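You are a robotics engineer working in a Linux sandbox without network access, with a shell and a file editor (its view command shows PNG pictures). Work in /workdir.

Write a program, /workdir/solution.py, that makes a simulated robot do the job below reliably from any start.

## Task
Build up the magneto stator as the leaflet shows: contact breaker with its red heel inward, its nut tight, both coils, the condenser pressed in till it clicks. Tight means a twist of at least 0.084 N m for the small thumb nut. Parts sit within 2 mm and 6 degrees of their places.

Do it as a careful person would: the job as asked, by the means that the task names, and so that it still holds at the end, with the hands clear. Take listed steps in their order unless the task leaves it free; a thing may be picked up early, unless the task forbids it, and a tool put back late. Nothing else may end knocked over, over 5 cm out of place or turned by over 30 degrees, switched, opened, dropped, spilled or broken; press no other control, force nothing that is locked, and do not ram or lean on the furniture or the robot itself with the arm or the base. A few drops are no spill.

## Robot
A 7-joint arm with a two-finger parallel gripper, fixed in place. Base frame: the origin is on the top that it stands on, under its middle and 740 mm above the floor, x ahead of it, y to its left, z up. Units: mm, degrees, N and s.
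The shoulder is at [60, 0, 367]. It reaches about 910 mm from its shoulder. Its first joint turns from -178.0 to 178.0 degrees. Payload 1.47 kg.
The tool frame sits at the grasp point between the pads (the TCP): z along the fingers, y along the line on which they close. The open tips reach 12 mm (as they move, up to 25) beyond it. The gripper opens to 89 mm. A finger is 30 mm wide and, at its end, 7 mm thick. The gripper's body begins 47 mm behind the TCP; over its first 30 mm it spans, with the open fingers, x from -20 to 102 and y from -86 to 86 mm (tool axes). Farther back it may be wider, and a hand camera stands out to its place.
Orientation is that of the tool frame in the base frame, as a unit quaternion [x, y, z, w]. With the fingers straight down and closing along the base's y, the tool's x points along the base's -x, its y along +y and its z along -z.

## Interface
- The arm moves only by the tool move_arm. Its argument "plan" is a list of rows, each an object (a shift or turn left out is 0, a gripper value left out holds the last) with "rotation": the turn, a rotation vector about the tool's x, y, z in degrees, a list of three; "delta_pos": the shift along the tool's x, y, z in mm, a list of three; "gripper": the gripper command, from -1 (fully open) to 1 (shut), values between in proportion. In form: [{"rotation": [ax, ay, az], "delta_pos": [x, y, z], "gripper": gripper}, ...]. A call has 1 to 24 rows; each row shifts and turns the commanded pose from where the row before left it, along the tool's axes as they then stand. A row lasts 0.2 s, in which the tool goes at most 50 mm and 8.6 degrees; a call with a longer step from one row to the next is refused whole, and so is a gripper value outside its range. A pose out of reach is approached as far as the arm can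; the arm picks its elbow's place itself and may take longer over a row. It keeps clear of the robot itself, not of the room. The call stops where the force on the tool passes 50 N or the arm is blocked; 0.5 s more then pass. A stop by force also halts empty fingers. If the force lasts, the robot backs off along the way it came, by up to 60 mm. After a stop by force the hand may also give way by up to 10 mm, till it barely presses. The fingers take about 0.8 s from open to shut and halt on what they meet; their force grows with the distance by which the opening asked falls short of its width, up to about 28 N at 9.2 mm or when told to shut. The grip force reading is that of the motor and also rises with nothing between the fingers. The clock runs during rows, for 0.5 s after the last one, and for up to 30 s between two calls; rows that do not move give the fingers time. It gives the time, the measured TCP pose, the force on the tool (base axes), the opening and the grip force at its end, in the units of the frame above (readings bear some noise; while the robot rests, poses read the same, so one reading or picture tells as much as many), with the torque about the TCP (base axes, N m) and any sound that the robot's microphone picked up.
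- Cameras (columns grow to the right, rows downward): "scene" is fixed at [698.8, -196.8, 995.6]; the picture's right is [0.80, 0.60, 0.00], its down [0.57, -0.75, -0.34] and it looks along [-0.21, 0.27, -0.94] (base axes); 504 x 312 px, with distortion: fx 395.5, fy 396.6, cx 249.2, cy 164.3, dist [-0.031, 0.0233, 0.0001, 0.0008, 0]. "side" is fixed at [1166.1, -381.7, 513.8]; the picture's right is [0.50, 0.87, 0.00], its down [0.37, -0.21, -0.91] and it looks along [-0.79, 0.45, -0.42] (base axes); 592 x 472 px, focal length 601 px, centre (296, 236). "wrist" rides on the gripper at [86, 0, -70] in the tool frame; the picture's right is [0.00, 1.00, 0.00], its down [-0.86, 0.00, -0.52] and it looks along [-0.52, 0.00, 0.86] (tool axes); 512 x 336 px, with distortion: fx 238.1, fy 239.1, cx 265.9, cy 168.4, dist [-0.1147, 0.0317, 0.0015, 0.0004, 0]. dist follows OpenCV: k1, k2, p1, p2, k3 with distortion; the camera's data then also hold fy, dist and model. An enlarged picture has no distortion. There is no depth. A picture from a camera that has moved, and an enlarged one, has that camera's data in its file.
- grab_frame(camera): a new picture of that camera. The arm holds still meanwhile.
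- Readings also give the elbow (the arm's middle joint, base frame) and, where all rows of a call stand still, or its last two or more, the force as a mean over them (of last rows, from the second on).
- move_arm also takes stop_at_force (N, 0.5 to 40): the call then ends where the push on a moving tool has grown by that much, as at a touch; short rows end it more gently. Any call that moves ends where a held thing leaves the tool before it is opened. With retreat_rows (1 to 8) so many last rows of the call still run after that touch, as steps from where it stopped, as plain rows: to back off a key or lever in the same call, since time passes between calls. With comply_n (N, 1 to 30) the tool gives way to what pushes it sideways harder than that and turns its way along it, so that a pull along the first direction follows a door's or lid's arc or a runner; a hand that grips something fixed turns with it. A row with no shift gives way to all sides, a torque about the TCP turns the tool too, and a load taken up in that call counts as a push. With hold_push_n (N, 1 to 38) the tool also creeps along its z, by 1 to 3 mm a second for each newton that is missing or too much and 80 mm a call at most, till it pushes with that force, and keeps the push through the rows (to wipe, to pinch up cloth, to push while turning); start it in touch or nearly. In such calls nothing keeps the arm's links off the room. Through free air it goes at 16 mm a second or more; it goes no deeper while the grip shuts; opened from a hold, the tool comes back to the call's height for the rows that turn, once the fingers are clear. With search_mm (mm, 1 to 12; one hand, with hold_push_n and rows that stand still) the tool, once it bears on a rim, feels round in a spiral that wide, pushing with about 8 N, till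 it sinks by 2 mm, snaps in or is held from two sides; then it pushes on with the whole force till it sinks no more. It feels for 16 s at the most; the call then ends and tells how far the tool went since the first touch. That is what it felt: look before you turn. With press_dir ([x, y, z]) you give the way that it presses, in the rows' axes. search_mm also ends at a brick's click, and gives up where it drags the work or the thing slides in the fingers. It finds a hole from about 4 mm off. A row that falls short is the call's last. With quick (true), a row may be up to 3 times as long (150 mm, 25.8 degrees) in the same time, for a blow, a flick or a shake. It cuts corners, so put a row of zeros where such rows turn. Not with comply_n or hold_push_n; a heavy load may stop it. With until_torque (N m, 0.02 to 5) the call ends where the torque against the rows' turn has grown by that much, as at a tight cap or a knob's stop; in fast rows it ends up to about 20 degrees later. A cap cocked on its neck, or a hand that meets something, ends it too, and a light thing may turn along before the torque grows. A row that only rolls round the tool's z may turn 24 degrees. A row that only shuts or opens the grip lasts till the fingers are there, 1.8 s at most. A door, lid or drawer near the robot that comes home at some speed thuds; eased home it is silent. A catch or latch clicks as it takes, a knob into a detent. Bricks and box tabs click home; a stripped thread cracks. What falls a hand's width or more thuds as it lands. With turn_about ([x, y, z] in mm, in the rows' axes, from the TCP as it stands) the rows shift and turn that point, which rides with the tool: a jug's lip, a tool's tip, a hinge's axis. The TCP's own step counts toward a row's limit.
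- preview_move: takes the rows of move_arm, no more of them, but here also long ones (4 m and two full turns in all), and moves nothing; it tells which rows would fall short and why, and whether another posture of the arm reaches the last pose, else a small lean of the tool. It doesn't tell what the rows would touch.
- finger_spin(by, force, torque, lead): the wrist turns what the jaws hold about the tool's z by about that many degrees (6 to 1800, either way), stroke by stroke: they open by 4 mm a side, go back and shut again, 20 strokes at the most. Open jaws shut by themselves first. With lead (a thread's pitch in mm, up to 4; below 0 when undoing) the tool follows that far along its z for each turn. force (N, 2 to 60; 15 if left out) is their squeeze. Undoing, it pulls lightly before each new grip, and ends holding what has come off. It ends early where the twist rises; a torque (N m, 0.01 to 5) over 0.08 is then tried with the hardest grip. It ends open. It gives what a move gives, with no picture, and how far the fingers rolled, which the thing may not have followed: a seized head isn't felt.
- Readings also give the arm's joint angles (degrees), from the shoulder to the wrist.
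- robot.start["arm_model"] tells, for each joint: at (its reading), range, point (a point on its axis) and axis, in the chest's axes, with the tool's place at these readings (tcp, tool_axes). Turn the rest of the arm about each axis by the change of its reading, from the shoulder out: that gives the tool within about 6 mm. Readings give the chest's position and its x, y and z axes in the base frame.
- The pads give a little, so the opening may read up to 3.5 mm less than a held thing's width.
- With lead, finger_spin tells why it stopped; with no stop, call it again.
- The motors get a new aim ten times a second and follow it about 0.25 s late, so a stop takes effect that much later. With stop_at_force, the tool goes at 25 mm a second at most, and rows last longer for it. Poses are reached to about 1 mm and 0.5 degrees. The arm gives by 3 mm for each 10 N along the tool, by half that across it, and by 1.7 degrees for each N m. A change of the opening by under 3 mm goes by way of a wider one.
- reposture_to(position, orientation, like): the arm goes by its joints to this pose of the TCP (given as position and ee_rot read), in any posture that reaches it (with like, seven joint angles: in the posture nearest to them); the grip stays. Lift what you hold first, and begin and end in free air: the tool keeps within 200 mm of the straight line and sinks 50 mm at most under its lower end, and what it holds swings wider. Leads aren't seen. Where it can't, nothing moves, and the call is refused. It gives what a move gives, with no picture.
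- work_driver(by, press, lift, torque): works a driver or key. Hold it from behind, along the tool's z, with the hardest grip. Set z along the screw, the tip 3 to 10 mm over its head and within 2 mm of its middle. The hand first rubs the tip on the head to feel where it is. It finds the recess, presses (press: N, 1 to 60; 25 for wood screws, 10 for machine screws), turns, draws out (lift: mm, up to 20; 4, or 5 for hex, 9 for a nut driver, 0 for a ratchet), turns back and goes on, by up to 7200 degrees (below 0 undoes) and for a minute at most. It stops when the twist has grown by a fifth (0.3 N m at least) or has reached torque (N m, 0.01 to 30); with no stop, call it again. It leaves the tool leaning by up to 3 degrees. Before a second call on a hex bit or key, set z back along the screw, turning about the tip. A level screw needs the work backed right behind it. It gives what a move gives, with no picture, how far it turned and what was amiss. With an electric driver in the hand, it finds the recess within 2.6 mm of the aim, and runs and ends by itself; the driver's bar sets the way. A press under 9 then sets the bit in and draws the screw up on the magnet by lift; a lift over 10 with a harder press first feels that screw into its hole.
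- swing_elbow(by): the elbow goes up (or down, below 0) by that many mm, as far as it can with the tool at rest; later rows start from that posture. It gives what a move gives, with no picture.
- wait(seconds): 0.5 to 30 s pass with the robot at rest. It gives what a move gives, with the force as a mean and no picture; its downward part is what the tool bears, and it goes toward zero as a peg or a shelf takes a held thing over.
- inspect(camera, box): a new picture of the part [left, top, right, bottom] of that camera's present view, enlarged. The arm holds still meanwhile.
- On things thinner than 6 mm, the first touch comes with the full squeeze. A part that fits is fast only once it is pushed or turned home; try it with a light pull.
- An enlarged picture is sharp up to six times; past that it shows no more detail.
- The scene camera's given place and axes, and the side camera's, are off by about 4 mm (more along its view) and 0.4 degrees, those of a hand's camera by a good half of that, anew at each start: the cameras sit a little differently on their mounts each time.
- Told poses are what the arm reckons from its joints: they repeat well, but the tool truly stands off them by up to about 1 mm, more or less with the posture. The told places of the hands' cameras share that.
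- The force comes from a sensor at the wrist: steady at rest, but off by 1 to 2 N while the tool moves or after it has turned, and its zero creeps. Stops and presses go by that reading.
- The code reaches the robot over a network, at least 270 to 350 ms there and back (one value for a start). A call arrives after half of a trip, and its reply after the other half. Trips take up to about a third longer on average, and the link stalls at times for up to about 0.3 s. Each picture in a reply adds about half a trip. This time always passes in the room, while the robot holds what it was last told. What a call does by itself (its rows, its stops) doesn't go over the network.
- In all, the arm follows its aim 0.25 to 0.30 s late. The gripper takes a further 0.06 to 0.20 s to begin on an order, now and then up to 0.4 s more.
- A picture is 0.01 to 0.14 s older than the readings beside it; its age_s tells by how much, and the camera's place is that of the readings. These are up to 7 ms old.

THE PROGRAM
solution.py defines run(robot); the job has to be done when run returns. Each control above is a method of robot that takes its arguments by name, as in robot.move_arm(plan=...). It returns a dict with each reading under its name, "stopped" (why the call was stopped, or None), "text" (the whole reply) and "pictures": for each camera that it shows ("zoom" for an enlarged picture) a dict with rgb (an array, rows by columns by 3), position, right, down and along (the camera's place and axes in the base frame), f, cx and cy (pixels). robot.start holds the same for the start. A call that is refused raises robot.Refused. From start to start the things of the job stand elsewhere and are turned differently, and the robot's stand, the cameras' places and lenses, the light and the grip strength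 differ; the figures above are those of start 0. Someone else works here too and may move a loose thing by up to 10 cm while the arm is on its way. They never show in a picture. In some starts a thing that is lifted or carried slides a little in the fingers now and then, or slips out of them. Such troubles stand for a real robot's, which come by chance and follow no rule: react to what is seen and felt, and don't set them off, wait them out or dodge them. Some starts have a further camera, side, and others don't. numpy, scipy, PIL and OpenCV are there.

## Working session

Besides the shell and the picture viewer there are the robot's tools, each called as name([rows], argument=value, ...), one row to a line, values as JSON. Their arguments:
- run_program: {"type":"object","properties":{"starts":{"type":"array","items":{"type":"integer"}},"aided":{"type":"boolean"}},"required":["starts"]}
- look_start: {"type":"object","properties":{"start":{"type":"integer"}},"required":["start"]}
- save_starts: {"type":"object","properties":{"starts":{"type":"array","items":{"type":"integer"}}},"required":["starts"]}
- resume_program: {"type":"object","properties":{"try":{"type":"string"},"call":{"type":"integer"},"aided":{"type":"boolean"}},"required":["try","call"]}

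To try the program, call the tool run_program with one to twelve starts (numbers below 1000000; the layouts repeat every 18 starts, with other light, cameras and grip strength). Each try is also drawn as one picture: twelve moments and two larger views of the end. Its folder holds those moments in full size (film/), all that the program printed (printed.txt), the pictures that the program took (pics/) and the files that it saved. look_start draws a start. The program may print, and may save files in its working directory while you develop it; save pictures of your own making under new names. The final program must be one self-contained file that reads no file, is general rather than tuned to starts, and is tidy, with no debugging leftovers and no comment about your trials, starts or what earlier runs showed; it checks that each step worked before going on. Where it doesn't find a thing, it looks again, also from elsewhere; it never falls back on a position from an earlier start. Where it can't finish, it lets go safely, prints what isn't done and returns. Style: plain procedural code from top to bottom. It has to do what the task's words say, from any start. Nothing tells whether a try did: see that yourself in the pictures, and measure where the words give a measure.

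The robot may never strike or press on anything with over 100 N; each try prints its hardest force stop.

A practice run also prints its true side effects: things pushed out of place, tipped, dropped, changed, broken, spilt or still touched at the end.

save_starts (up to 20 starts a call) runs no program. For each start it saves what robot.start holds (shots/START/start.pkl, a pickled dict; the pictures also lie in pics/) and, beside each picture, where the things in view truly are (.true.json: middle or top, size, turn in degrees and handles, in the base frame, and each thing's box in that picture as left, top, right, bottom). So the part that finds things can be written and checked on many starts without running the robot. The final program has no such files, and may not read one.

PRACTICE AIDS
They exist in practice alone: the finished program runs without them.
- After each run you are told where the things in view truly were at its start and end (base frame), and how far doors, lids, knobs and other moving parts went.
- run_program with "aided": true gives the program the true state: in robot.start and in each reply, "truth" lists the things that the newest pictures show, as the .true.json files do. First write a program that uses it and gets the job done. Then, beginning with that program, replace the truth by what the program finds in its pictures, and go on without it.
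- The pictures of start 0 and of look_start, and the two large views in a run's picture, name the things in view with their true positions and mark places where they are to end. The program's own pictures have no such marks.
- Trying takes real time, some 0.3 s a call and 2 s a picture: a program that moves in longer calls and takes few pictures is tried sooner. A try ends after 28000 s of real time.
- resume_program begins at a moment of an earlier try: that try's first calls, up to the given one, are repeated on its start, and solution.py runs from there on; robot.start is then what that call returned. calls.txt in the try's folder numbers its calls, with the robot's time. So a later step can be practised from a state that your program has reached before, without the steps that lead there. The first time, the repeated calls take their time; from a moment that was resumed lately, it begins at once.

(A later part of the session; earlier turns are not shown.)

run_program(starts=[1002,1003,1004,1005,1006,1007,1008,1009,1010,1011,1012,1013])

```text
start 1002: the program crashed; ended at 0 s after 0 calls; force stops 0; side effects: none; picture: runs/028_start1002/film.png
truly, at the start (base frame, mm): stator plate middle [469.0, 100.0, 26.0], turned -107.0 degrees; ignition coil middle [259.0, 339.0, 30.0], turned -85.0 degrees; lighting coil middle [740.0, 257.0, 30.0], turned 133.0 degrees; contact breaker middle [249.0, 232.0, 32.0], turned 12.0 degrees; small thumb nut middle [245.0, 304.0, 31.0], turned 4.0 degrees; condenser middle [634.0, 304.0, 34.0], turned 65.0 degrees
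truly, at the end (base frame, mm): stator plate middle [469.0, 100.0, 26.0], turned -107.0 degrees; ignition coil middle [259.0, 339.0, 30.0], turned -85.0 degrees; lighting coil middle [740.0, 257.0, 30.0], turned 133.0 degrees; contact breaker middle [249.0, 232.0, 32.0], turned 12.0 degrees; small thumb nut middle [245.0, 304.0, 31.0], turned 4.0 degrees; condenser middle [634.0, 304.0, 34.0], turned 65.0 degrees
ake_view(start["pictures"][camera]) for camera in ("scene", "wrist")}
                          ~~~~~~~~~^^^^^^^^^^^^^^^^^^^^^^^^^^^
  File "solution.py", line 1609, in make_view
    _views.append(dict(pic=pic, blocks=v.blocks, tool=tool(), held=now.held and (now.held[0].name, now.held[1]), opening=now.reply['opening'], truth=now.reply.get('truth')))
                                                                   ^^^^^^^^
AttributeError: 'types.SimpleNamespace' object has no attribute 'held'

Traceback (most recent call last):
  File "solution.py", line 1622, in run
    _settle()
    ~~~~~~~^^
  File "solution.py", line 1605, in _settle
    if _last[0] is not None: _views[-1]['pose'] = _last[0].pose
                             ~~~~~~^^^^
IndexError: list index out of range

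start 1003: the program crashed; ended at 0 s after 0 calls; force stops 0; side effects: none; picture: runs/028_start1003/film.png
truly, at the start (base frame, mm): stator plate middle [474.0, -97.0, 26.0], turned 97.0 degrees; ignition coil middle [205.0, 93.0, 30.0], turned 103.0 degrees; lighting coil middle [648.0, 41.0, 30.0], turned -84.0 degrees; contact breaker middle [277.0, 37.0, 32.0], turned 17.0 degrees; small thumb nut middle [266.0, 108.0, 31.0], turned 9.0 degrees; condenser middle [586.0, 105.0, 34.0], turned -13.0 degrees; stator parts board middle [237.0, 63.0, 14.0], turned 9.0 degrees
truly, at the end (base frame, mm): stator plate middle [474.0, -97.0, 26.0], turned 97.0 degrees; ignition coil middle [205.0, 93.0, 30.0], turned 103.0 degrees; lighting coil middle [648.0, 41.0, 30.0], turned -84.0 degrees; contact breaker middle [277.0, 37.0, 32.0], turned 17.0 degrees; small thumb nut middle [266.0, 108.0, 31.0], turned 9.0 degrees; condenser middle [586.0, 105.0, 34.0], turned -13.0 degrees; stator parts board middle [237.0, 63.0, 14.0], turned 9.0 degrees
ake_view(start["pictures"][camera]) for camera in ("scene", "wrist")}
                          ~~~~~~~~~^^^^^^^^^^^^^^^^^^^^^^^^^^^
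  File "solution.py", line 1609, in make_view
    _views.append(dict(pic=pic, blocks=v.blocks, tool=tool(), held=now.held and (now.held[0].name, now.held[1]), opening=now.reply['opening'], truth=now.reply.get('truth')))
                                                                   ^^^^^^^^
AttributeError: 'types.SimpleNamespace' object has no attribute 'held'

Traceback (most recent call last):
  File "solution.py", line 1622, in run
    _settle()
    ~~~~~~~^^
  File "solution.py", line 1605, in _settle
    if _last[0] is not None: _views[-1]['pose'] = _last[0].pose
                             ~~~~~~^^^^
IndexError: list index out of range

start 1004: the program crashed; ended at 0 s after 0 calls; force stops 0; side effects: none; picture: runs/028_start1004/film.png
truly, at the start (base frame, mm): stator plate middle [453.0, 178.0, 26.0], turned -125.0 degrees; ignition coil middle [723.0, 355.0, 30.0], turned 42.0 degrees; lighting coil middle [405.0, 24.0, 30.0], turned 29.0 degrees; contact breaker middle [607.0, 310.0, 32.0], turned -128.0 degrees; small thumb nut middle [657.0, 257.0, 31.0], turned -136.0 degrees; condenser middle [373.0, -10.0, 34.0], turned -146.0 degrees
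truly, at the end (base frame, mm): stator plate middle [453.0, 178.0, 26.0], turned -125.0 degrees; ignition coil middle [723.0, 355.0, 30.0], turned 42.0 degrees; lighting coil middle [405.0, 24.0, 30.0], turned 29.0 degrees; contact breaker middle [607.0, 310.0, 32.0], turned -128.0 degrees; small thumb nut middle [657.0, 257.0, 31.0], turned -136.0 degrees; condenser middle [373.0, -10.0, 34.0], turned -146.0 degrees
ake_view(start["pictures"][camera]) for camera in ("scene", "wrist")}
                          ~~~~~~~~~^^^^^^^^^^^^^^^^^^^^^^^^^^^
  File "solution.py", line 1609, in make_view
    _views.append(dict(pic=pic, blocks=v.blocks, tool=tool(), held=now.held and (now.held[0].name, now.held[1]), opening=now.reply['opening'], truth=now.reply.get('truth')))
                                                                   ^^^^^^^^
AttributeError: 'types.SimpleNamespace' object has no attribute 'held'

Traceback (most recent call last):
  File "solution.py", line 1622, in run
    _settle()
    ~~~~~~~^^
  File "solution.py", line 1605, in _settle
    if _last[0] is not None: _views[-1]['pose'] = _last[0].pose
                             ~~~~~~^^^^
IndexError: list index out of range

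start 1005: the program crashed; ended at 0 s after 0 calls; force stops 0; side effects: none; picture: runs/028_start1005/film.png
truly, at the start (base frame, mm): stator plate middle [466.0, 131.0, 26.0], turned 101.0 degrees; ignition coil middle [211.0, 10.0, 30.0], turned 119.0 degrees; lighting coil middle [701.0, 90.0, 30.0], turned 150.0 degrees; contact breaker middle [299.0, 64.0, 32.0], turned 24.0 degrees; small thumb nut middle [279.0, 134.0, 31.0], turned 16.0 degrees; condenser middle [614.0, 40.0, 34.0], turned -166.0 degrees; stator parts board middle [257.0, 86.0, 14.0], turned 16.0 degrees
truly, at the end (base frame, mm): stator plate middle [466.0, 131.0, 26.0], turned 101.0 degrees; ignition coil middle [211.0, 10.0, 30.0], turned 119.0 degrees; lighting coil middle [701.0, 90.0, 30.0], turned 150.0 degrees; contact breaker middle [299.0, 64.0, 32.0], turned 24.0 degrees; small thumb nut middle [279.0, 134.0, 31.0], turned 16.0 degrees; condenser middle [614.0, 40.0, 34.0], turned -166.0 degrees; stator parts board middle [257.0, 86.0, 14.0], turned 16.0 degrees
ake_view(start["pictures"][camera]) for camera in ("scene", "wrist")}
                          ~~~~~~~~~^^^^^^^^^^^^^^^^^^^^^^^^^^^
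  File "solution.py", line 1609, in make_view
    _views.append(dict(pic=pic, blocks=v.blocks, tool=tool(), held=now.held and (now.held[0].name, now.held[1]), opening=now.reply['opening'], truth=now.reply.get('truth')))
                                                                   ^^^^^^^^
AttributeError: 'types.SimpleNamespace' object has no attribute 'held'

Traceback (most recent call last):
  File "solution.py", line 1622, in run
    _settle()
    ~~~~~~~^^
  File "solution.py", line 1605, in _settle
    if _last[0] is not None: _views[-1]['pose'] = _last[0].pose
                             ~~~~~~^^^^
IndexError: list index out of range

start 1006: the program crashed; ended at 0 s after 0 calls; force stops 0; side effects: none; picture: runs/028_start1006/film.png
truly, at the start (base frame, mm): stator plate middle [456.0, -250.0, 26.0], turned 128.0 degrees; ignition coil middle [274.0, -55.0, 30.0], turned 52.0 degrees; lighting coil middle [605.0, -516.0, 30.0], turned 8.0 degrees; contact breaker middle [252.0, -184.0, 32.0], turned -47.0 degrees; small thumb nut middle [311.0, -142.0, 31.0], turned -55.0 degrees; condenser middle [508.0, -447.0, 34.0], turned -112.0 degrees; stator parts board middle [259.0, -137.0, 14.0], turned -55.0 degrees
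truly, at the end (base frame, mm): stator plate middle [456.0, -250.0, 26.0], turned 128.0 degrees; ignition coil middle [274.0, -55.0, 30.0], turned 52.0 degrees; lighting coil middle [605.0, -516.0, 30.0], turned 8.0 degrees; contact breaker middle [252.0, -184.0, 32.0], turned -47.0 degrees; small thumb nut middle [311.0, -142.0, 31.0], turned -55.0 degrees; condenser middle [508.0, -447.0, 34.0], turned -112.0 degrees; stator parts board middle [259.0, -137.0, 14.0], turned -55.0 degrees
ake_view(start["pictures"][camera]) for camera in ("scene", "wrist")}
                          ~~~~~~~~~^^^^^^^^^^^^^^^^^^^^^^^^^^^
  File "solution.py", line 1609, in make_view
    _views.append(dict(pic=pic, blocks=v.blocks, tool=tool(), held=now.held and (now.held[0].name, now.held[1]), opening=now.reply['opening'], truth=now.reply.get('truth')))
                                                                   ^^^^^^^^
AttributeError: 'types.SimpleNamespace' object has no attribute 'held'

Traceback (most recent call last):
  File "solution.py", line 1622, in run
    _settle()
    ~~~~~~~^^
  File "solution.py", line 1605, in _settle
    if _last[0] is not None: _views[-1]['pose'] = _last[0].pose
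                             ~~~~~~^^^^
IndexError: list index out of range

start 1007: the program crashed; ended at 0 s after 0 calls; force stops 0; side effects: none; picture: runs/028_start1007/film.png
truly, at the start (base frame, mm): stator plate middle [463.0, 115.0, 26.0], turned 73.0 degrees; ignition coil middle [224.0, 107.0, 30.0], turned 24.0 degrees; lighting coil middle [696.0, 111.0, 30.0], turned 115.0 degrees; contact breaker middle [299.0, 108.0, 32.0], turned 10.0 degrees; small thumb nut middle [298.0, 181.0, 31.0], turned 2.0 degrees; condenser middle [625.0, 228.0, 34.0], turned 141.0 degrees
truly, at the end (base frame, mm): stator plate middle [463.0, 115.0, 26.0], turned 73.0 degrees; ignition coil middle [224.0, 107.0, 30.0], turned 24.0 degrees; lighting coil middle [696.0, 111.0, 30.0], turned 115.0 degrees; contact breaker middle [299.0, 108.0, 32.0], turned 10.0 degrees; small thumb nut middle [298.0, 181.0, 31.0], turned 2.0 degrees; condenser middle [625.0, 228.0, 34.0], turned 141.0 degrees
ake_view(start["pictures"][camera]) for camera in ("scene", "wrist")}
                          ~~~~~~~~~^^^^^^^^^^^^^^^^^^^^^^^^^^^
  File "solution.py", line 1609, in make_view
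    _views.append(dict(pic=pic, blocks=v.blocks, tool=tool(), held=now.held and (now.held[0].name, now.held[1]), opening=now.reply['opening'], truth=now.reply.get('truth')))
                                                                   ^^^^^^^^
AttributeError: 'types.SimpleNamespace' object has no attribute 'held'

Traceback (most recent call last):
  File "solution.py", line 1622, in run
    _settle()
    ~~~~~~~^^
  File "solution.py", line 1605, in _settle
    if _last[0] is not None: _views[-1]['pose'] = _last[0].pose
                             ~~~~~~^^^^
IndexError: list index out of range

start 1008: the program crashed; ended at 0 s after 0 calls; force stops 0; side effects: none; picture: runs/028_start1008/film.png
truly, at the start (base frame, mm): stator plate middle [507.0, -23.0, 26.0], turned 74.0 degrees; ignition coil middle [183.0, 130.0, 30.0], turned 158.0 degrees; lighting coil middle [748.0, 148.0, 30.0], turned 160.0 degrees; contact breaker middle [296.0, 50.0, 32.0], turned 9.0 degrees; small thumb nut middle [295.0, 123.0, 31.0], turned 1.0 degrees; condenser middle [646.0, 71.0, 34.0], turned 173.0 degrees; stator parts board middle [261.0, 82.0, 14.0], turned 2.0 degrees
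truly, at the end (base frame, mm): stator plate middle [507.0, -23.0, 26.0], turned 74.0 degrees; ignition coil middle [183.0, 130.0, 30.0], turned 158.0 degrees; lighting coil middle [748.0, 148.0, 30.0], turned 160.0 degrees; contact breaker middle [296.0, 50.0, 32.0], turned 9.0 degrees; small thumb nut middle [295.0, 123.0, 31.0], turned 1.0 degrees; condenser middle [646.0, 71.0, 34.0], turned 173.0 degrees; stator parts board middle [261.0, 82.0, 14.0], turned 2.0 degrees
ake_view(start["pictures"][camera]) for camera in ("scene", "wrist")}
                          ~~~~~~~~~^^^^^^^^^^^^^^^^^^^^^^^^^^^
  File "solution.py", line 1609, in make_view
    _views.append(dict(pic=pic, blocks=v.blocks, tool=tool(), held=now.held and (now.held[0].name, now.held[1]), opening=now.reply['opening'], truth=now.reply.get('truth')))
                                                                   ^^^^^^^^
AttributeError: 'types.SimpleNamespace' object has no attribute 'held'

Traceback (most recent call last):
  File "solution.py", line 1622, in run
    _settle()
    ~~~~~~~^^
  File "solution.py", line 1605, in _settle
    if _last[0] is not None: _views[-1]['pose'] = _last[0].pose
                             ~~~~~~^^^^
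IndexError: list index out of range

start 1009: the program crashed; ended at 0 s after 0 calls; force stops 0; side effects: none; picture: runs/028_start1009/film.png
truly, at the start (base frame, mm): stator plate middle [453.0, 218.0, 26.0], turned 8.0 degrees; ignition coil middle [193.0, 194.0, 30.0], turned 67.0 degrees; lighting coil middle [709.0, 238.0, 30.0], turned 12.0 degrees; contact breaker middle [287.0, 218.0, 32.0], turned 25.0 degrees; small thumb nut middle [267.0, 287.0, 31.0], turned 17.0 degrees; condenser middle [692.0, 321.0, 34.0], turned -23.0 degrees; stator parts board middle [245.0, 239.0, 14.0], turned 17.0 degrees; stator fittings board middle [690.0, 257.0, 10.0], turned 5.0 degrees
truly, at the end (base frame, mm): stator plate middle [453.0, 218.0, 26.0], turned 8.0 degrees; ignition coil middle [193.0, 194.0, 30.0], turned 67.0 degrees; lighting coil middle [709.0, 238.0, 30.0], turned 12.0 degrees; contact breaker middle [287.0, 218.0, 32.0], turned 25.0 degrees; small thumb nut middle [267.0, 287.0, 31.0], turned 17.0 degrees; condenser middle [692.0, 321.0, 34.0], turned -23.0 degrees; stator parts board middle [245.0, 239.0, 14.0], turned 17.0 degrees; stator fittings board middle [690.0, 257.0, 10.0], turned 5.0 degrees
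ake_view(start["pictures"][camera]) for camera in ("scene", "wrist")}
                          ~~~~~~~~~^^^^^^^^^^^^^^^^^^^^^^^^^^^
  File "solution.py", line 1609, in make_view
    _views.append(dict(pic=pic, blocks=v.blocks, tool=tool(), held=now.held and (now.held[0].name, now.held[1]), opening=now.reply['opening'], truth=now.reply.get('truth')))
                                                                   ^^^^^^^^
AttributeError: 'types.SimpleNamespace' object has no attribute 'held'

Traceback (most recent call last):
  File "solution.py", line 1622, in run
    _settle()
    ~~~~~~~^^
  File "solution.py", line 1605, in _settle
    if _last[0] is not None: _views[-1]['pose'] = _last[0].pose
                             ~~~~~~^^^^
IndexError: list index out of range

start 1010: the program crashed; ended at 0 s after 0 calls; force stops 0; side effects: none; picture: runs/028_start1010/film.png
truly, at the start (base frame, mm): stator plate middle [452.0, 175.0, 26.0], turned 112.0 degrees; ignition coil middle [153.0, 247.0, 30.0], turned 113.0 degrees; lighting coil middle [711.0, 306.0, 30.0], turned -3.0 degrees; contact breaker middle [242.0, 213.0, 32.0], turned 2.0 degrees; small thumb nut middle [250.0, 285.0, 31.0], turned -6.0 degrees; condenser middle [671.0, 225.0, 34.0], turned 1.0 degrees
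truly, at the end (base frame, mm): stator plate middle [452.0, 175.0, 26.0], turned 112.0 degrees; ignition coil middle [153.0, 247.0, 30.0], turned 113.0 degrees; lighting coil middle [711.0, 306.0, 30.0], turned -3.0 degrees; contact breaker middle [242.0, 213.0, 32.0], turned 2.0 degrees; small thumb nut middle [250.0, 285.0, 31.0], turned -6.0 degrees; condenser middle [671.0, 225.0, 34.0], turned 1.0 degrees
ake_view(start["pictures"][camera]) for camera in ("scene", "wrist")}
                          ~~~~~~~~~^^^^^^^^^^^^^^^^^^^^^^^^^^^
  File "solution.py", line 1609, in make_view
    _views.append(dict(pic=pic, blocks=v.blocks, tool=tool(), held=now.held and (now.held[0].name, now.held[1]), opening=now.reply['opening'], truth=now.reply.get('truth')))
                                                                   ^^^^^^^^
AttributeError: 'types.SimpleNamespace' object has no attribute 'held'

Traceback (most recent call last):
  File "solution.py", line 1622, in run
    _settle()
    ~~~~~~~^^
  File "solution.py", line 1605, in _settle
    if _last[0] is not None: _views[-1]['pose'] = _last[0].pose
                             ~~~~~~^^^^
IndexError: list index out of range

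start 1011: the program crashed; ended at 0 s after 0 calls; force stops 0; side effects: none; picture: runs/028_start1011/film.png
truly, at the start (base frame, mm): stator plate middle [510.0, 131.0, 26.0], turned 58.0 degrees; ignition coil middle [215.0, 234.0, 30.0], turned -36.0 degrees; lighting coil middle [785.0, 259.0, 30.0], turned 80.0 degrees; contact breaker middle [303.0, 150.0, 32.0], turned -6.0 degrees; small thumb nut middle [321.0, 220.0, 31.0], turned -14.0 degrees; condenser middle [732.0, 156.0, 34.0], turned -19.0 degrees; stator parts board middle [277.0, 190.0, 14.0], turned -14.0 degrees; stator leaflet middle [400.0, 437.0, 133.0], turned 2.0 degrees
truly, at the end (base frame, mm): stator plate middle [510.0, 131.0, 26.0], turned 58.0 degrees; ignition coil middle [215.0, 234.0, 30.0], turned -36.0 degrees; lighting coil middle [785.0, 259.0, 30.0], turned 80.0 degrees; contact breaker middle [303.0, 150.0, 32.0], turned -6.0 degrees; small thumb nut middle [321.0, 220.0, 31.0], turned -14.0 degrees; condenser middle [732.0, 156.0, 34.0], turned -19.0 degrees; stator parts board middle [277.0, 190.0, 14.0], turned -14.0 degrees; stator leaflet middle [400.0, 437.0, 133.0], turned 2.0 degrees
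ake_view(start["pictures"][camera]) for camera in ("scene", "wrist")}
                          ~~~~~~~~~^^^^^^^^^^^^^^^^^^^^^^^^^^^
  File "solution.py", line 1609, in make_view
    _views.append(dict(pic=pic, blocks=v.blocks, tool=tool(), held=now.held and (now.held[0].name, now.held[1]), opening=now.reply['opening'], truth=now.reply.get('truth')))
                                                                   ^^^^^^^^
AttributeError: 'types.SimpleNamespace' object has no attribute 'held'

Traceback (most recent call last):
  File "solution.py", line 1622, in run
    _settle()
    ~~~~~~~^^
  File "solution.py", line 1605, in _settle
    if _last[0] is not None: _views[-1]['pose'] = _last[0].pose
                             ~~~~~~^^^^
IndexError: list index out of range

start 1012: the program crashed; ended at 0 s after 0 calls; force stops 0; side effects: none; picture: runs/028_start1012/film.png
truly, at the start (base frame, mm): stator plate middle [517.0, 103.0, 26.0], turned -76.0 degrees; ignition coil middle [269.0, 117.0, 30.0], turned 148.0 degrees; lighting coil middle [722.0, 91.0, 30.0], turned -5.0 degrees; contact breaker middle [297.0, 44.0, 32.0], turned -12.0 degrees; small thumb nut middle [322.0, 112.0, 31.0], turned -20.0 degrees; condenser middle [628.0, 18.0, 34.0], turned 131.0 degrees; stator fittings board middle [708.0, 90.0, 10.0], turned 3.0 degrees; stator leaflet middle [431.0, 327.0, 133.0], turned 0.0 degrees; stator parts board middle [276.0, 87.0, 14.0], turned -20.0 degrees
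truly, at the end (base frame, mm): stator plate middle [517.0, 103.0, 26.0], turned -76.0 degrees; ignition coil middle [269.0, 117.0, 30.0], turned 148.0 degrees; lighting coil middle [722.0, 91.0, 30.0], turned -5.0 degrees; contact breaker middle [297.0, 44.0, 32.0], turned -12.0 degrees; small thumb nut middle [322.0, 112.0, 31.0], turned -20.0 degrees; condenser middle [628.0, 18.0, 34.0], turned 131.0 degrees; stator fittings board middle [708.0, 90.0, 10.0], turned 3.0 degrees; stator leaflet middle [431.0, 327.0, 133.0], turned 0.0 degrees; stator parts board middle [276.0, 87.0, 14.0], turned -20.0 degrees
ake_view(start["pictures"][camera]) for camera in ("scene", "wrist")}
                          ~~~~~~~~~^^^^^^^^^^^^^^^^^^^^^^^^^^^
  File "solution.py", line 1609, in make_view
    _views.append(dict(pic=pic, blocks=v.blocks, tool=tool(), held=now.held and (now.held[0].name, now.held[1]), opening=now.reply['opening'], truth=now.reply.get('truth')))
                                                                   ^^^^^^^^
AttributeError: 'types.SimpleNamespace' object has no attribute 'held'

Traceback (most recent call last):
  File "solution.py", line 1622, in run
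    _settle()
    ~~~~~~~^^
  File "solution.py", line 1605, in _settle
    if _last[0] is not None: _views[-1]['pose'] = _last[0].pose
                             ~~~~~~^^^^
IndexError: list index out of range

start 1013: the program crashed; ended at 0 s after 0 calls; force stops 0; side effects: none; picture: runs/028_start1013/film.png
truly, at the start (base frame, mm): stator plate middle [510.0, 107.0, 26.0], turned 12.0 degrees; ignition coil middle [250.0, 197.0, 30.0], turned -169.0 degrees; lighting coil middle [772.0, 112.0, 30.0], turned 53.0 degrees; contact breaker middle [320.0, 135.0, 32.0], turned 15.0 degrees; small thumb nut middle [311.0, 207.0, 31.0], turned 7.0 degrees; condenser middle [703.0, 209.0, 34.0], turned -18.0 degrees; stator parts board middle [281.0, 163.0, 14.0], turned 8.0 degrees
truly, at the end (base frame, mm): stator plate middle [510.0, 107.0, 26.0], turned 12.0 degrees; ignition coil middle [250.0, 197.0, 30.0], turned -169.0 degrees; lighting coil middle [772.0, 112.0, 30.0], turned 53.0 degrees; contact breaker middle [320.0, 135.0, 32.0], turned 15.0 degrees; small thumb nut middle [311.0, 207.0, 31.0], turned 7.0 degrees; condenser middle [703.0, 209.0, 34.0], turned -18.0 degrees; stator parts board middle [281.0, 163.0, 14.0], turned 8.0 degrees
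ake_view(start["pictures"][camera]) for camera in ("scene", "wrist")}
                          ~~~~~~~~~^^^^^^^^^^^^^^^^^^^^^^^^^^^
  File "solution.py", line 1609, in make_view
    _views.append(dict(pic=pic, blocks=v.blocks, tool=tool(), held=now.held and (now.held[0].name, now.held[1]), opening=now.reply['opening'], truth=now.reply.get('truth')))
                                                                   ^^^^^^^^
AttributeError: 'types.SimpleNamespace' object has no attribute 'held'

Traceback (most recent call last):
  File "solution.py", line 1622, in run
    _settle()
    ~~~~~~~^^
  File "solution.py", line 1605, in _settle
    if _last[0] is not None: _views[-1]['pose'] = _last[0].pose
                             ~~~~~~^^^^
IndexError: list index out of range
```

```bash
cd /workdir; ls; ls src; cat build.sh; wc -l src/*; cat src/60_job.py
```

```text
__pycache__
build.sh
bundle.py
col0.py
dev.py
ed.py
fit0.py
fit1.py
fit2.py
fit3.py
fit4.py
fit5.py
fit6.py
kin0.py
lg.sh
lib0.py
lib1.py
mont.py
my
pics
pics.py
rect.py
res.sh
runs
shots
show.py
solution.py
src
st.py
start0
t1.py
t10.py
t11.py
t12.py
t13.py
t14.py
t15.py
t16.py
t17.py
t18.py
t19.py
t2.py
t3.py
t4.py
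t4b.py
t5.py
t6.py
t7.py
t8.py
t9.py
truth.py
10_head.py
20_models.py
30_vision.py
40_arm.py
50_find.py
60_job.py
90_dev.py
91_truth.py
95_exp.py
96_exp.py
97_drop.py
98_resume.py
#!/bin/bash
# build.sh final | dev | truth
cd /workdir
case $1 in
 final) cat src/[1-8]*.py | grep -vE "^ *note\(" > solution.py;;
 dev) cat src/[1-8]*.py src/90_dev.py > solution.py;;
 drop) cat src/[1-8]*.py src/90_dev.py src/97_drop.py > solution.py;;
 truth) cat src/[1-8]*.py src/90_dev.py src/91_truth.py > solution.py;;
esac
python3 -m py_compile solution.py && wc -l solution.py
   72 src/10_head.py
  262 src/20_models.py
  200 src/30_vision.py
  267 src/40_arm.py
  293 src/50_find.py
  493 src/60_job.py
   42 src/90_dev.py
   12 src/91_truth.py
   39 src/95_exp.py
   25 src/96_exp.py
   43 src/97_drop.py
   16 src/98_resume.py
 1764 total


# ---------------------------------------------------------------- picking up

CARRYING = 78


def ways_to_hold(thing):
    """Grips as (strain, proper, width, the tool's pose in the thing's axes). A proper grip serves for putting
    the part on or, if it has fallen, for righting it. With the others it can only be moved to a freer place."""
    def reaching(frame, width, depth=0, aside=0):
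        return frame @ DOWN @ pose((aside, 0, depth - tip_reach(width)))

    if thing.turn:
        leans = [(0, pose(turn=(0, thing.lean, 0)) @ flat_pose(0, 0, 0, 180 * (2 * thing.lean > thing.turn)))]
    else:
        leans = [(max(1.4 * pitch, -pitch) + 2.5 * abs(roll), flat_pose(0, 0, 0, yaw) @ pose(turn=(roll, pitch, 0)))
                 for yaw, pitch, roll in product(range(0, 360, 180 if thing.period else 15), range(-28, 29, 4),
                                                 range(-15, 16, 5) if thing.period else [0])]
    ways = []
    for strain, lean in leans:
        grip = reaching(pose(thing.grip) @ lean, thing.width)
        ways.append((strain, True, thing.width, raised(grip, max(0, 2.5 - lowest_finger(grip, thing.width + 12)))))
    waist = (*(thing.low + thing.high)[:2] / 2, 0.65 * thing.top)
    for yaw, pitch, aside, depth in product(range(0, 360, 90 if thing.period else 30), (0, 20, -20, -40, -55),
                                            (0, 7, -7, 12, -12, 15, -15)[:7 if thing.period else 5], (2, 4, 9)):
        length, width = (thing.high - thing.low)[[1, 0] if yaw % 180 else [0, 1]]
        if width < 40:
            nearer = np.clip(length / 2 - 7, 0, 12) * (pitch < -50)
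            grip = reaching(pose(waist, (0, 0, yaw)) @ pose((-nearer, 0, 0), (0, pitch, 0)), width, depth, aside)
            ways.append((85 + abs(pitch) / 2 + aside ** 2 / 8 - 2 * depth, False, width, grip))
    return ways


def awkwardness(joints):
    """Counts against a posture a wrist that is nearly straight, a stretched arm and an elbow that is swung aside."""
    if joints is None:
        return np.inf
    return np.clip(12 - 2 * joints[5], 0, 30) + max(0, 70 - joints[3]) / 2 + abs(joints[2]) / 5


def effort(way, hand, load, boxes):
    """How hard it is for the hand to go along some poses with a load: little room, or an awkward posture."""
    swept = np.vstack([carry(frame, hand) for frame in way] + [carry(frame, load) for frame in way[1:]])
    cost = 75 * crowding(swept, boxes)
    joints = posture(way[0]) if cost < 400 else None
    if joints is None:
        return np.inf
    roll = abs(joints[6] - now.reply["joint angles"][6])
    return cost + awkwardness(joints) + awkwardness(posture(way[-1])) + roll / 90


def plan_grip(part):
    """The best grip on a part as it lies: a proper one if there is room for it, and upright if it can be."""
    thing, where = now.lies[part.name]
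    boxes, body = obstacles(part.name, finely=True), box_points(thing.low, thing.high, 8)
    ways = [(strain + extra, proper, width + spare, frame, grip)
            for strain, proper, width, grip in ways_to_hold(thing) for extra, spare in ((0, 12), (25, 6))
            for frame in turned(where, thing, range(0, 360, thing.period or 360))]
    best = SimpleNamespace(cost=np.inf, final=False)
    for strain, proper, opening, frame, grip in sorted(ways, key=by_first):
        if strain >= best.cost:
            break
        at, final = frame @ grip, proper and thing is part
        hand, load = hand_points(opening), carry(inv(grip), body)
        way = way_up(at, max(CARRYING - frame[2, 3], 45), np.vstack([hand, load]))
        cost = strain + effort(way, hand, load, boxes)
        cost += 80 * sum(alike(at, failed, 7, 22) for failed in now.failed_grips)
        if cost < best.cost and final and part.period:
            cost += awkwardness(posture(seat_of(part) @ grip))
        if cost < best.cost:
            frame = frame if thing.period else flat_pose(*frame[:3, 3], yaw_of(at))
            best = SimpleNamespace(cost=cost, at=at, above=way[-1], way=way, opening=opening, thing=thing, where=frame,
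                                   final=final, turn=thing.turn * proper)
    note("grip", part.name, best.cost, best.cost < 999 and (round(tilt_of(best.at @ DOWN)), best.final, best.turn, best.opening, posture(best.at).round()))
    return best


def find_grip(part):
    """Measures a part and its neighbours from over it, or searches for it. Gives the grip to take."""
    set_fingers(60)
    if known(part):
        grip = plan_grip(part)
        for _ in range(4):
            if not grip.final:
                break
            travel(grip.above)
            view = look("wrist", part, lies(part), 75)
            for other, place in known_parts():
                if other is not part and known(other) and norm(place[:2, 3] - lies(part)[:2, 3]) < 90:
                    spot(view, other, turned(place, other), 22)
            if not (spot(view, part, turned(lies(part), part), 25) and measure_part(part)):
                break
            before, grip = grip, plan_grip(part)
            if grip.final and alike(before.at, grip.at, 8, 10):
                return grip
        lose(part, lies(part))
    search_for(part)
    return plan_grip(part)


def seen_in_hand(view, part, expected, just_gripped):
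    """The pose of a held part. Gripping may shift it sideways; later it may sink and tilt between the pads."""
    pivot = flat_pose(0, 0, part.top - 4)
    slid = [expected @ pivot @ pose((0, 0, drop), (0, pitch, 0)) @ inv(pivot)
            for drop in (0, -1.2, -2.4, -3.6, -5, -6.5, 1.2, 2.4) for pitch in (0, -4, 4, -9, 9, -15, 15)]
    likely = ([expected], 2.5, (1.5, 1, 0.4, 1.5, 0.7, 1.5)) if just_gripped else (slid, 1, (0.3, 0.5, 2, 1, 2, 0.7))
    best = (0.0, expected)
    for frames, reach, spread in (likely, (slid, 8, (2, 1, 3, 1.5, 5, 1.5))):
        frame = scan(view, part, frames, reach, part.grain / 2)[0][1]
        for _ in range(2):
            share, frame = fit(view, part, frame, expected, spread, part.grain)
        if share > best[0] + 0.08:
            best = (share, frame)
        if share > 0.6:
            break
    return best


def check_hold(just_gripped=False, good=0.42):
    """Makes sure that the part is still held, and measures how it sits in the fingers."""
    part, in_hand = now.held
    expected = tool() @ in_hand
    if abs(now.reply["opening"] - part.width) > 3:
        raise Trouble(f"the {part.name} is not in the fingers")
    share, frame = seen_in_hand(look("wrist", part, expected, 4), part, expected, just_gripped)
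    note("held", part.name, share, vec(inv(expected) @ frame))
    if share < good:
        raise Trouble(f"the {part.name} sits badly in the fingers")
    now.held = (part, inv(tool()) @ frame)


def take(grip):
    """Goes down from over a thing, grips it and lifts it."""
    thing = grip.thing
    if not alike(now.aim, grip.above, 10, 12):
        travel(grip.above)
    lose(thing, grip.where)
    now.failed_grips.append(grip.at)
    set_fingers(grip.opening)
    if not (glide(grip.above) and follow(grip.way[-2::-1], 5, stop_at_force=8)):
        raise Trouble(f"something is in the way of gripping the {thing.name}")
    if set_fingers(0) < 5:
        set_fingers(grip.opening)
        raise Trouble(f"the fingers have missed the {thing.name}")
    now.held = (thing, inv(tool()) @ grip.where)
    if grip.final:
        check_hold(just_gripped=True)
    now.failed_grips.pop()
    follow(grip.way[1:], 12)


def let_go():
    """Opens the fingers a little and lifts them clear."""
    set_fingers(now.reply["opening"] + 6.5)
    now.held = None
    glide(lifted(now.aim, 45), 15)


def set_down(turn=0):
    """Sets the held thing down on a free place of a board, with its +x turned up by `turn`."""
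    thing, in_hand = now.held
    tipped = pose(turn=(0, -turn, 0))
    corners = carry(tipped, box_corners(thing.low, thing.high))
    tipped = pose((*-corners[:, :2].mean(0), -corners[:, 2].min())) @ tipped
    hand, load = hand_points(now.reply["opening"] + 7), carry(in_hand, box_points(thing.low, thing.high, 8))
    boxes, room = obstacles(thing.name), box_points((-45, -45, 3), (45, 45, 10), 6)
    _, _, width, next_grip = min(ways_to_hold(thing), key=by_first)
    places = [board @ flat_pose(x, y, BOARD_TOP) for board in now.boards
              for x, y in product((-60, -30, 0, 30, 60), (-45, 0, 45))]
    strains = [norm(place[:2, 3] - tool()[:2, 3]) / 30 + 10 * crowding(carry(place, room), boxes) for place in places]
    best, rise = (300, None, None), CARRYING - BOARD_TOP
    for (strain, place), yaw in product(sorted(zip(strains, places), key=by_first), range(0, 360, 30)):
        if strain >= best[0]:
            break
        where = place @ flat_pose(0, 0, 0, yaw) @ tipped
        at, again = where @ inv(in_hand), flat_pose(*where[:2, 3], 50, yaw) @ DOWN if turn else where @ next_grip
        cost = strain + norm(turn_of(inv(now.aim) @ at)) / 30 + effort([at, lifted(at, rise)], hand, load, boxes)
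        if cost < best[0]:
            cost += effort([again, lifted(again, rise)], hand_points(width + 12), hand[:1], boxes)
            best = min(best, (cost, at, where), key=by_first)
    _, at, where = best
    if at is None:
        raise Trouble(f"there is no place to set the {thing.name} down")
    note("set_down", thing.name, turn, best[0], vec(where), posture(at))
    travel(lifted(at, rise))
    if glide(raised(at, 12), 8, stop_at_force=6):
        glide(raised(at, -8), 1, stop_at_force=3)
    lose(thing, where)
    let_go()


def drag_clear(part):
    """Draws a part that is too hemmed in for a grip away from its neighbours, with the finger tips pressed on it."""
    thing, where = now.lies[part.name]
    boxes, hand, best = obstacles(part.name, finely=True), hand_points(0), (300, None, None)
    body, room = (carry(where, box_points(thing.low + (-rim, -rim, 4), thing.high + (rim, rim, 0), 4))
                  for rim in (-1, 12))
    top = carry(where, (*(thing.low + thing.high)[:2] / 2, thing.high[2]))
    for yaw in range(0, 360, 30):
        frame = flat_pose(*top, yaw)
        strain = 20 * crowding(body + 4 * frame[:3, 0], boxes) + 3 * crowding(room + 16 * frame[:3, 0], boxes)
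        for ahead, aside, flip in product((0, 5, 10), (0, 4, -4), (0, 180)):
            at = frame @ flat_pose(ahead, aside, tip_reach(0), flip) @ DOWN
            pull = pose((26 - 1.7 * ahead) * frame[:3, 0])
            cost = strain + 2 * (ahead + abs(aside)) + 20 * sum(alike(at, failed, 3, 10) for failed in now.failed_grips)
            if cost < best[0]:
                best = min(best, (cost + effort([at, pull @ at], hand, hand[:1], boxes), at, pull), key=by_first)
    _, at, pull = best
    note("drag", part.name, best[0], at is not None and (vec(inv(where) @ at), pull[:2, 3]))
    if at is None:
        return
    set_fingers(0)
    travel(raised(at, CARRYING - where[2, 3]))
    lose(part, where)
    now.failed_grips.append(at)
    if glide(raised(at, 6), 8, stop_at_force=6):
        glide(raised(at, -4), 1, stop_at_force=3)
        glide(pull @ now.aim, 2, hold_push_n=4)
    now.aim = tool()
    glide(raised(now.aim, CARRYING - where[2, 3]), 10)


def pick_up(part):
    """Takes a part into the grip for putting it on. First rights it, or moves it to a freer place, if need be."""
    for attempt in range(9):
        grip = find_grip(part)
        if grip.cost > 170 + 20 * attempt:
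            drag_clear(part)
            continue
        if part.name in HOLDERS:
            holder = (flat_pose(*grip.where[:2, 3], TABLE), (0, 0, 0), (0, 0, RAILS), HOLDERS[part.name], 2)
            now.holders.setdefault(part.name, holder)
        take(grip)
        if grip.final:
            return check_hold()
        set_down(grip.turn)
    raise Trouble(f"the {part.name} cannot be got into a good grip")


def get_clear():
    """Frees the hand after a trouble: notes what it has lost, rises, and sets down what it still holds."""
    if now.held and now.reply["opening"] < 5:
        thing, now.held = now.held[0], None
        lose(thing, pose((now.lost_near[thing.name][:3, 3] + tool()[:3, 3]) / 2))
        set_fingers(30)
    if not now.held and now.reply["finger_force"] > 5 and now.reply["opening"] > 5:
        set_fingers(now.reply["opening"] + 6.5)
    for _ in range(2):
        if follow(way_up(now.aim, 115 - now.aim[2, 3], moving_points())[1:], 10):
            break
        command("swing_elbow", by=150)
    if now.held:
        set_down()


# ---------------------------------------------------------------- putting on

NUT_TWIST = 0.09
NUT_PITCH = 0.7


def over_seat(height):
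    """The pose of the tool that has the held part `height` over its seat."""
    part, in_hand = now.held
    return raised(seat_of(part), height) @ flat_pose(0, 0, 0, now.seat_yaw) @ inv(in_hand)


def off_seat():
    """How far the held part is from its seat, along the base's axes."""
    part, in_hand = now.held
    return (tool() @ in_hand)[:3, 3] - seat_of(part)[:3, 3]


def bring(part):
    """Carries the held part to just over its seat, and measures it and the plate there."""
    high = CARRYING - part.seat[2, 3]
    for _ in range(5):
        for yaw in (0,) if part.period else (0, 180, 90, 270):
            now.seat_yaw = yaw
            if posture(over_seat(high)) is not None:
                break
        travel(over_seat(high))
        check_hold()
        if measure_plate() and norm(off_seat()[:2]) < 12 and norm(turn_of(inv(now.aim) @ over_seat(high))) < 25:
            free = glide(over_seat(high)) and glide(over_seat(part.entry + 5), 5, stop_at_force=6)
            check_hold()
            if free and spot(look("wrist", PLATE, lies(PLATE), 3), PLATE, [lies(PLATE)], 3, 0.36):
                return
            glide(raised(now.aim, high - off_seat()[2]), 8)
    raise Trouble(f"the {part.name} cannot be brought over its seat")


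def slip_on(part, trim):
    """Lowers the held part onto its pins, or into its socket, giving way to what it meets.

    Ends where it bears with its push, or where the fingers would come too near the plate.
    """
    lowest = part.floor + lies(PLATE)[2, 3] - lowest_finger(over_seat(0), part.width)
    aside, trim = trim, np.r_[trim, 0.0]
    for height in part.entry + np.array([4, 3, 2, 1.3, 0.7]):
        glide(pose(trim) @ over_seat(height), 1, stop_at_force=part.push)
        trim[:2] -= 0.5 * (off_seat()[:2] - aside)
        note("AL", height, off_seat(), now.reply["wrist_force"])
    rest = np.array(now.reply["wrist_force"])
    for height in np.r_[np.arange(part.entry - 0.3, part.entry - 6, -1), np.arange(part.entry - 7, -8, -2)]:
        free = glide(pose(trim) @ over_seat(height), 0.5 if height > part.entry - 6 else 1, stop_at_force=part.push)
        force = now.reply["wrist_force"] - rest
        trim[:2] += np.clip(force[:2] / 8, -0.4, 0.4) * (norm(force[:2]) > 0.7)
        note("ST", height, off_seat(), force, trim, free)
        if off_seat()[2] < lowest + 1 or force[2] > part.push or not free:
            break
    glide(raised(now.aim, max(0, tool()[2, 3] - now.aim[2, 3] - 0.3)))


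def put_on(part):
    """Puts the held part on its seat, far enough down to stay there, and lets go of it."""
    for aside in ((0, 0), (0, 0), *circle(0.9, 4)):
        bring(part)
        slip_on(part, np.array(aside))
        before, snapped = now.held, part is CONDENSER and now.clicked
        if not snapped:
            check_hold(good=0.3)
        note("on", part.name, off_seat(), tilt_of(tool() @ now.held[1]), now.clicked)
        if snapped or off_seat()[2] < part.caught and norm(off_seat()[:2]) < 2.5:
            now.placed.add(part.name)
            return let_go()
        now.held = before
        glide(raised(now.aim, CARRYING - (tool() @ now.held[1])[2, 3]), 5)
    raise Trouble(f"the {part.name} does not go on")


def height_on_seat(part):
    """How high a part stands over its seat, by its picture, or None if it is not to be seen there."""
    seat = seat_of(part)
    view = look("wrist", part, raised(seat, 3), 4)
    tries = [fit(view, part, start, start, (0.4, 0.4, 2, 1, 1, 1), part.grain)
             for start in (raised(seat, height) for height in np.arange(0, part.caught + 1, 2))]
    share, frame = max(tries, key=by_first)
    note("height", part.name, share, vec(inv(seat) @ frame), [round(t[0], 2) for t in tries])
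    return frame[2, 3] - seat[2, 3] if share > 0.4 else None


def upright_over(part, height):
    """The upright pose of the tool, nearest in turn to the present one, with its tips `height` over a seat."""
    seat = seat_of(part)
    half_turns = round((yaw_of(now.aim) - yaw_of(seat)) / 180)
    return seat @ flat_pose(0, 0, height + tip_reach(0), 180 * half_turns) @ DOWN


def press_on(part):
    """Presses on a part with the finger tips. Gives how high over its seat it then stands."""
    touch = upright_over(part, part.high[2])
    set_fingers(6 if part is BREAKER else 0)
    travel(raised(touch, 30))
    glide(raised(touch, part.caught + 1), 5, stop_at_force=8)
    glide(raised(touch, -0.3 * part.push), 1, stop_at_force=part.push + 4)
    height = tool()[2, 3] - touch[2, 3]
    note("pressed", part.name, height, now.reply["wrist_force"])
    glide(raised(now.aim, 45 - height), 15)
    set_fingers(60)
    return height


def grip_nut(height, yaw):
    """Brings the open fingers round the nut, which stands that high on its stud. Tells whether they are there."""
    return glide(flat_pose(*upright_over(NUT, max(height, 0) + 13.5)[:3, 3], yaw) @ DOWN, 2, stop_at_force=5)


def tighten():
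    """Works the seated nut on in slow strokes with the hardest grip. Gives the highest twist that it bore."""
    borne, strokes_since = 0.0, 0
    for _ in range(30):
        twist = max(borne + 0.01, NUT_TWIST)
        grip_nut(0, yaw_of(now.aim) + max(0, now.reply["joint angles"][6] - 20))
        set_fingers(0)
        command("move_arm", plan=[{}] * 4, comply_n=1)
        if "torque" in (command("move_arm", plan=[{"rotation": [0, 0, 2]}] * 24, until_torque=twist)["stopped"] or ""):
            borne = twist
        now.aim = tool()
        set_fingers(NUT.width + 8)
        strokes_since += borne > 0
        if borne > 0.145 or strokes_since == 16:
            break
    note("tight", borne, strokes_since, now.reply["joint angles"])
    return borne


def screw_down(height):
    """Turns the nut, which stands that high on its stud, till it is down and tight. Tells whether it is."""
    set_fingers(NUT.width + 8)
    travel(upright_over(NUT, 35))
    for _ in range(6):
        if height is None or not grip_nut(height, yaw_of(now.aim)):
            return False
        turn = np.clip(height / NUT_PITCH * 360 + 300, 450, 1800)
        stopped = command("finger_spin", by=float(turn), force=30, torque=0.12, lead=NUT_PITCH)["stopped"]
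        command("wait", seconds=0.5)
        now.aim = tool()
        set_fingers(NUT.width + 8)
        before, height = height, height_on_seat(NUT)
        if height is not None and height < 1 and (stopped or before < 1):
            tight = tighten() >= NUT_TWIST
            glide(raised(now.aim, 45), 15)
            return tight
    return False


def mount(part):
    """Takes a part from wherever it is to its seat and makes it fast there."""
    if part.name not in now.placed:
        pick_up(part)
        put_on(part)
    else:
        set_fingers(60)
        travel(upright_over(part, 75))
    if not measure_plate():
        raise Trouble("the plate has moved")
    height = height_on_seat(part)
    if height is None:
        lose(part, seat_of(part))
        raise Trouble(f"the {part.name} has come off its seat")
    if part is NUT:
        home = screw_down(height)
    elif part is CONDENSER:
        home = now.clicked and height < 1.5 or press_on(part) < 1.5 and now.clicked
    else:
        home = part is BREAKER and height < 1 or press_on(part) < 1.5
    if not home:
        raise Trouble(f"the {part.name} is not fast on its seat")
    now.done.add(part.name)


# ---------------------------------------------------------------- the job

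def left_to_do():
    return [part for part in PARTS if part.name not in now.done or part is CONDENSER and not now.clicked]


def begin(robot):
    """Sets up what is known at the outset: the arm and its cameras, and nothing of the things."""
    start = robot.start
    now.robot, now.reply, now.arm, now.chest = robot, start, start["arm_model"], pose(start["chest position"])
    now.shoulder = carry(now.chest, now.arm["point"][0])
    now.aim = tool()
    now.lenses = {camera: make_view(start["pictures"][camera]) for camera in ("scene", "wrist")}
    now.camera = inv(tool()) @ now.lenses["wrist"].pose
    now.mounting, now.offset, now.calibrated = np.eye(4), np.zeros(3), False
    now.lies, now.lost_near, now.boards, now.holders, now.failed_grips = {}, {}, [], {}, []
    now.held, now.seat_yaw, now.placed, now.done, now.clicked = None, 0, set(), set(), False


def take_bearings():
    """Finds the things on the table, and calibrates the hand's camera on the plate."""
    glide(raised(now.aim, max(0, 340 - now.aim[2, 3])))
    survey([PLATE, LEAFLET, *PARTS])
    if not known(PLATE):
        raise Trouble("the stator plate is not to be seen")
    travel(vantage(*lies(PLATE)[:2, 3], 340, -120))
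    calibrate()


def withdraw():
    """Leaves the hand empty and well over the work. What it cannot set down elsewhere, it lowers on the spot."""
    try:
        get_clear()
    except Trouble:
        if now.held:
            glide(raised(now.aim, -now.aim[2, 3]), 2, stop_at_force=3)
            let_go()
    glide(raised(now.aim, 80))


def run(robot):
    begin(robot)
    troubles = []
    while left_to_do() and len(troubles) < 16 and all(troubles.count(trouble) < 4 for trouble in troubles):
        try:
            if troubles:
                get_clear()
            if not now.calibrated:
                take_bearings()
            while left_to_do():
                mount(left_to_do()[0])
        except Trouble as trouble:
            note("TROUBLE", trouble)
            troubles.append(str(trouble))
    try:
        withdraw()
    except Trouble as trouble:
        print(f"The hand may not be clear: {trouble}.")
    if left_to_do():
        print(f"Not done: {', '.join(part.name for part in left_to_do())}. Troubles: {'; '.join(troubles[-3:])}.")
```

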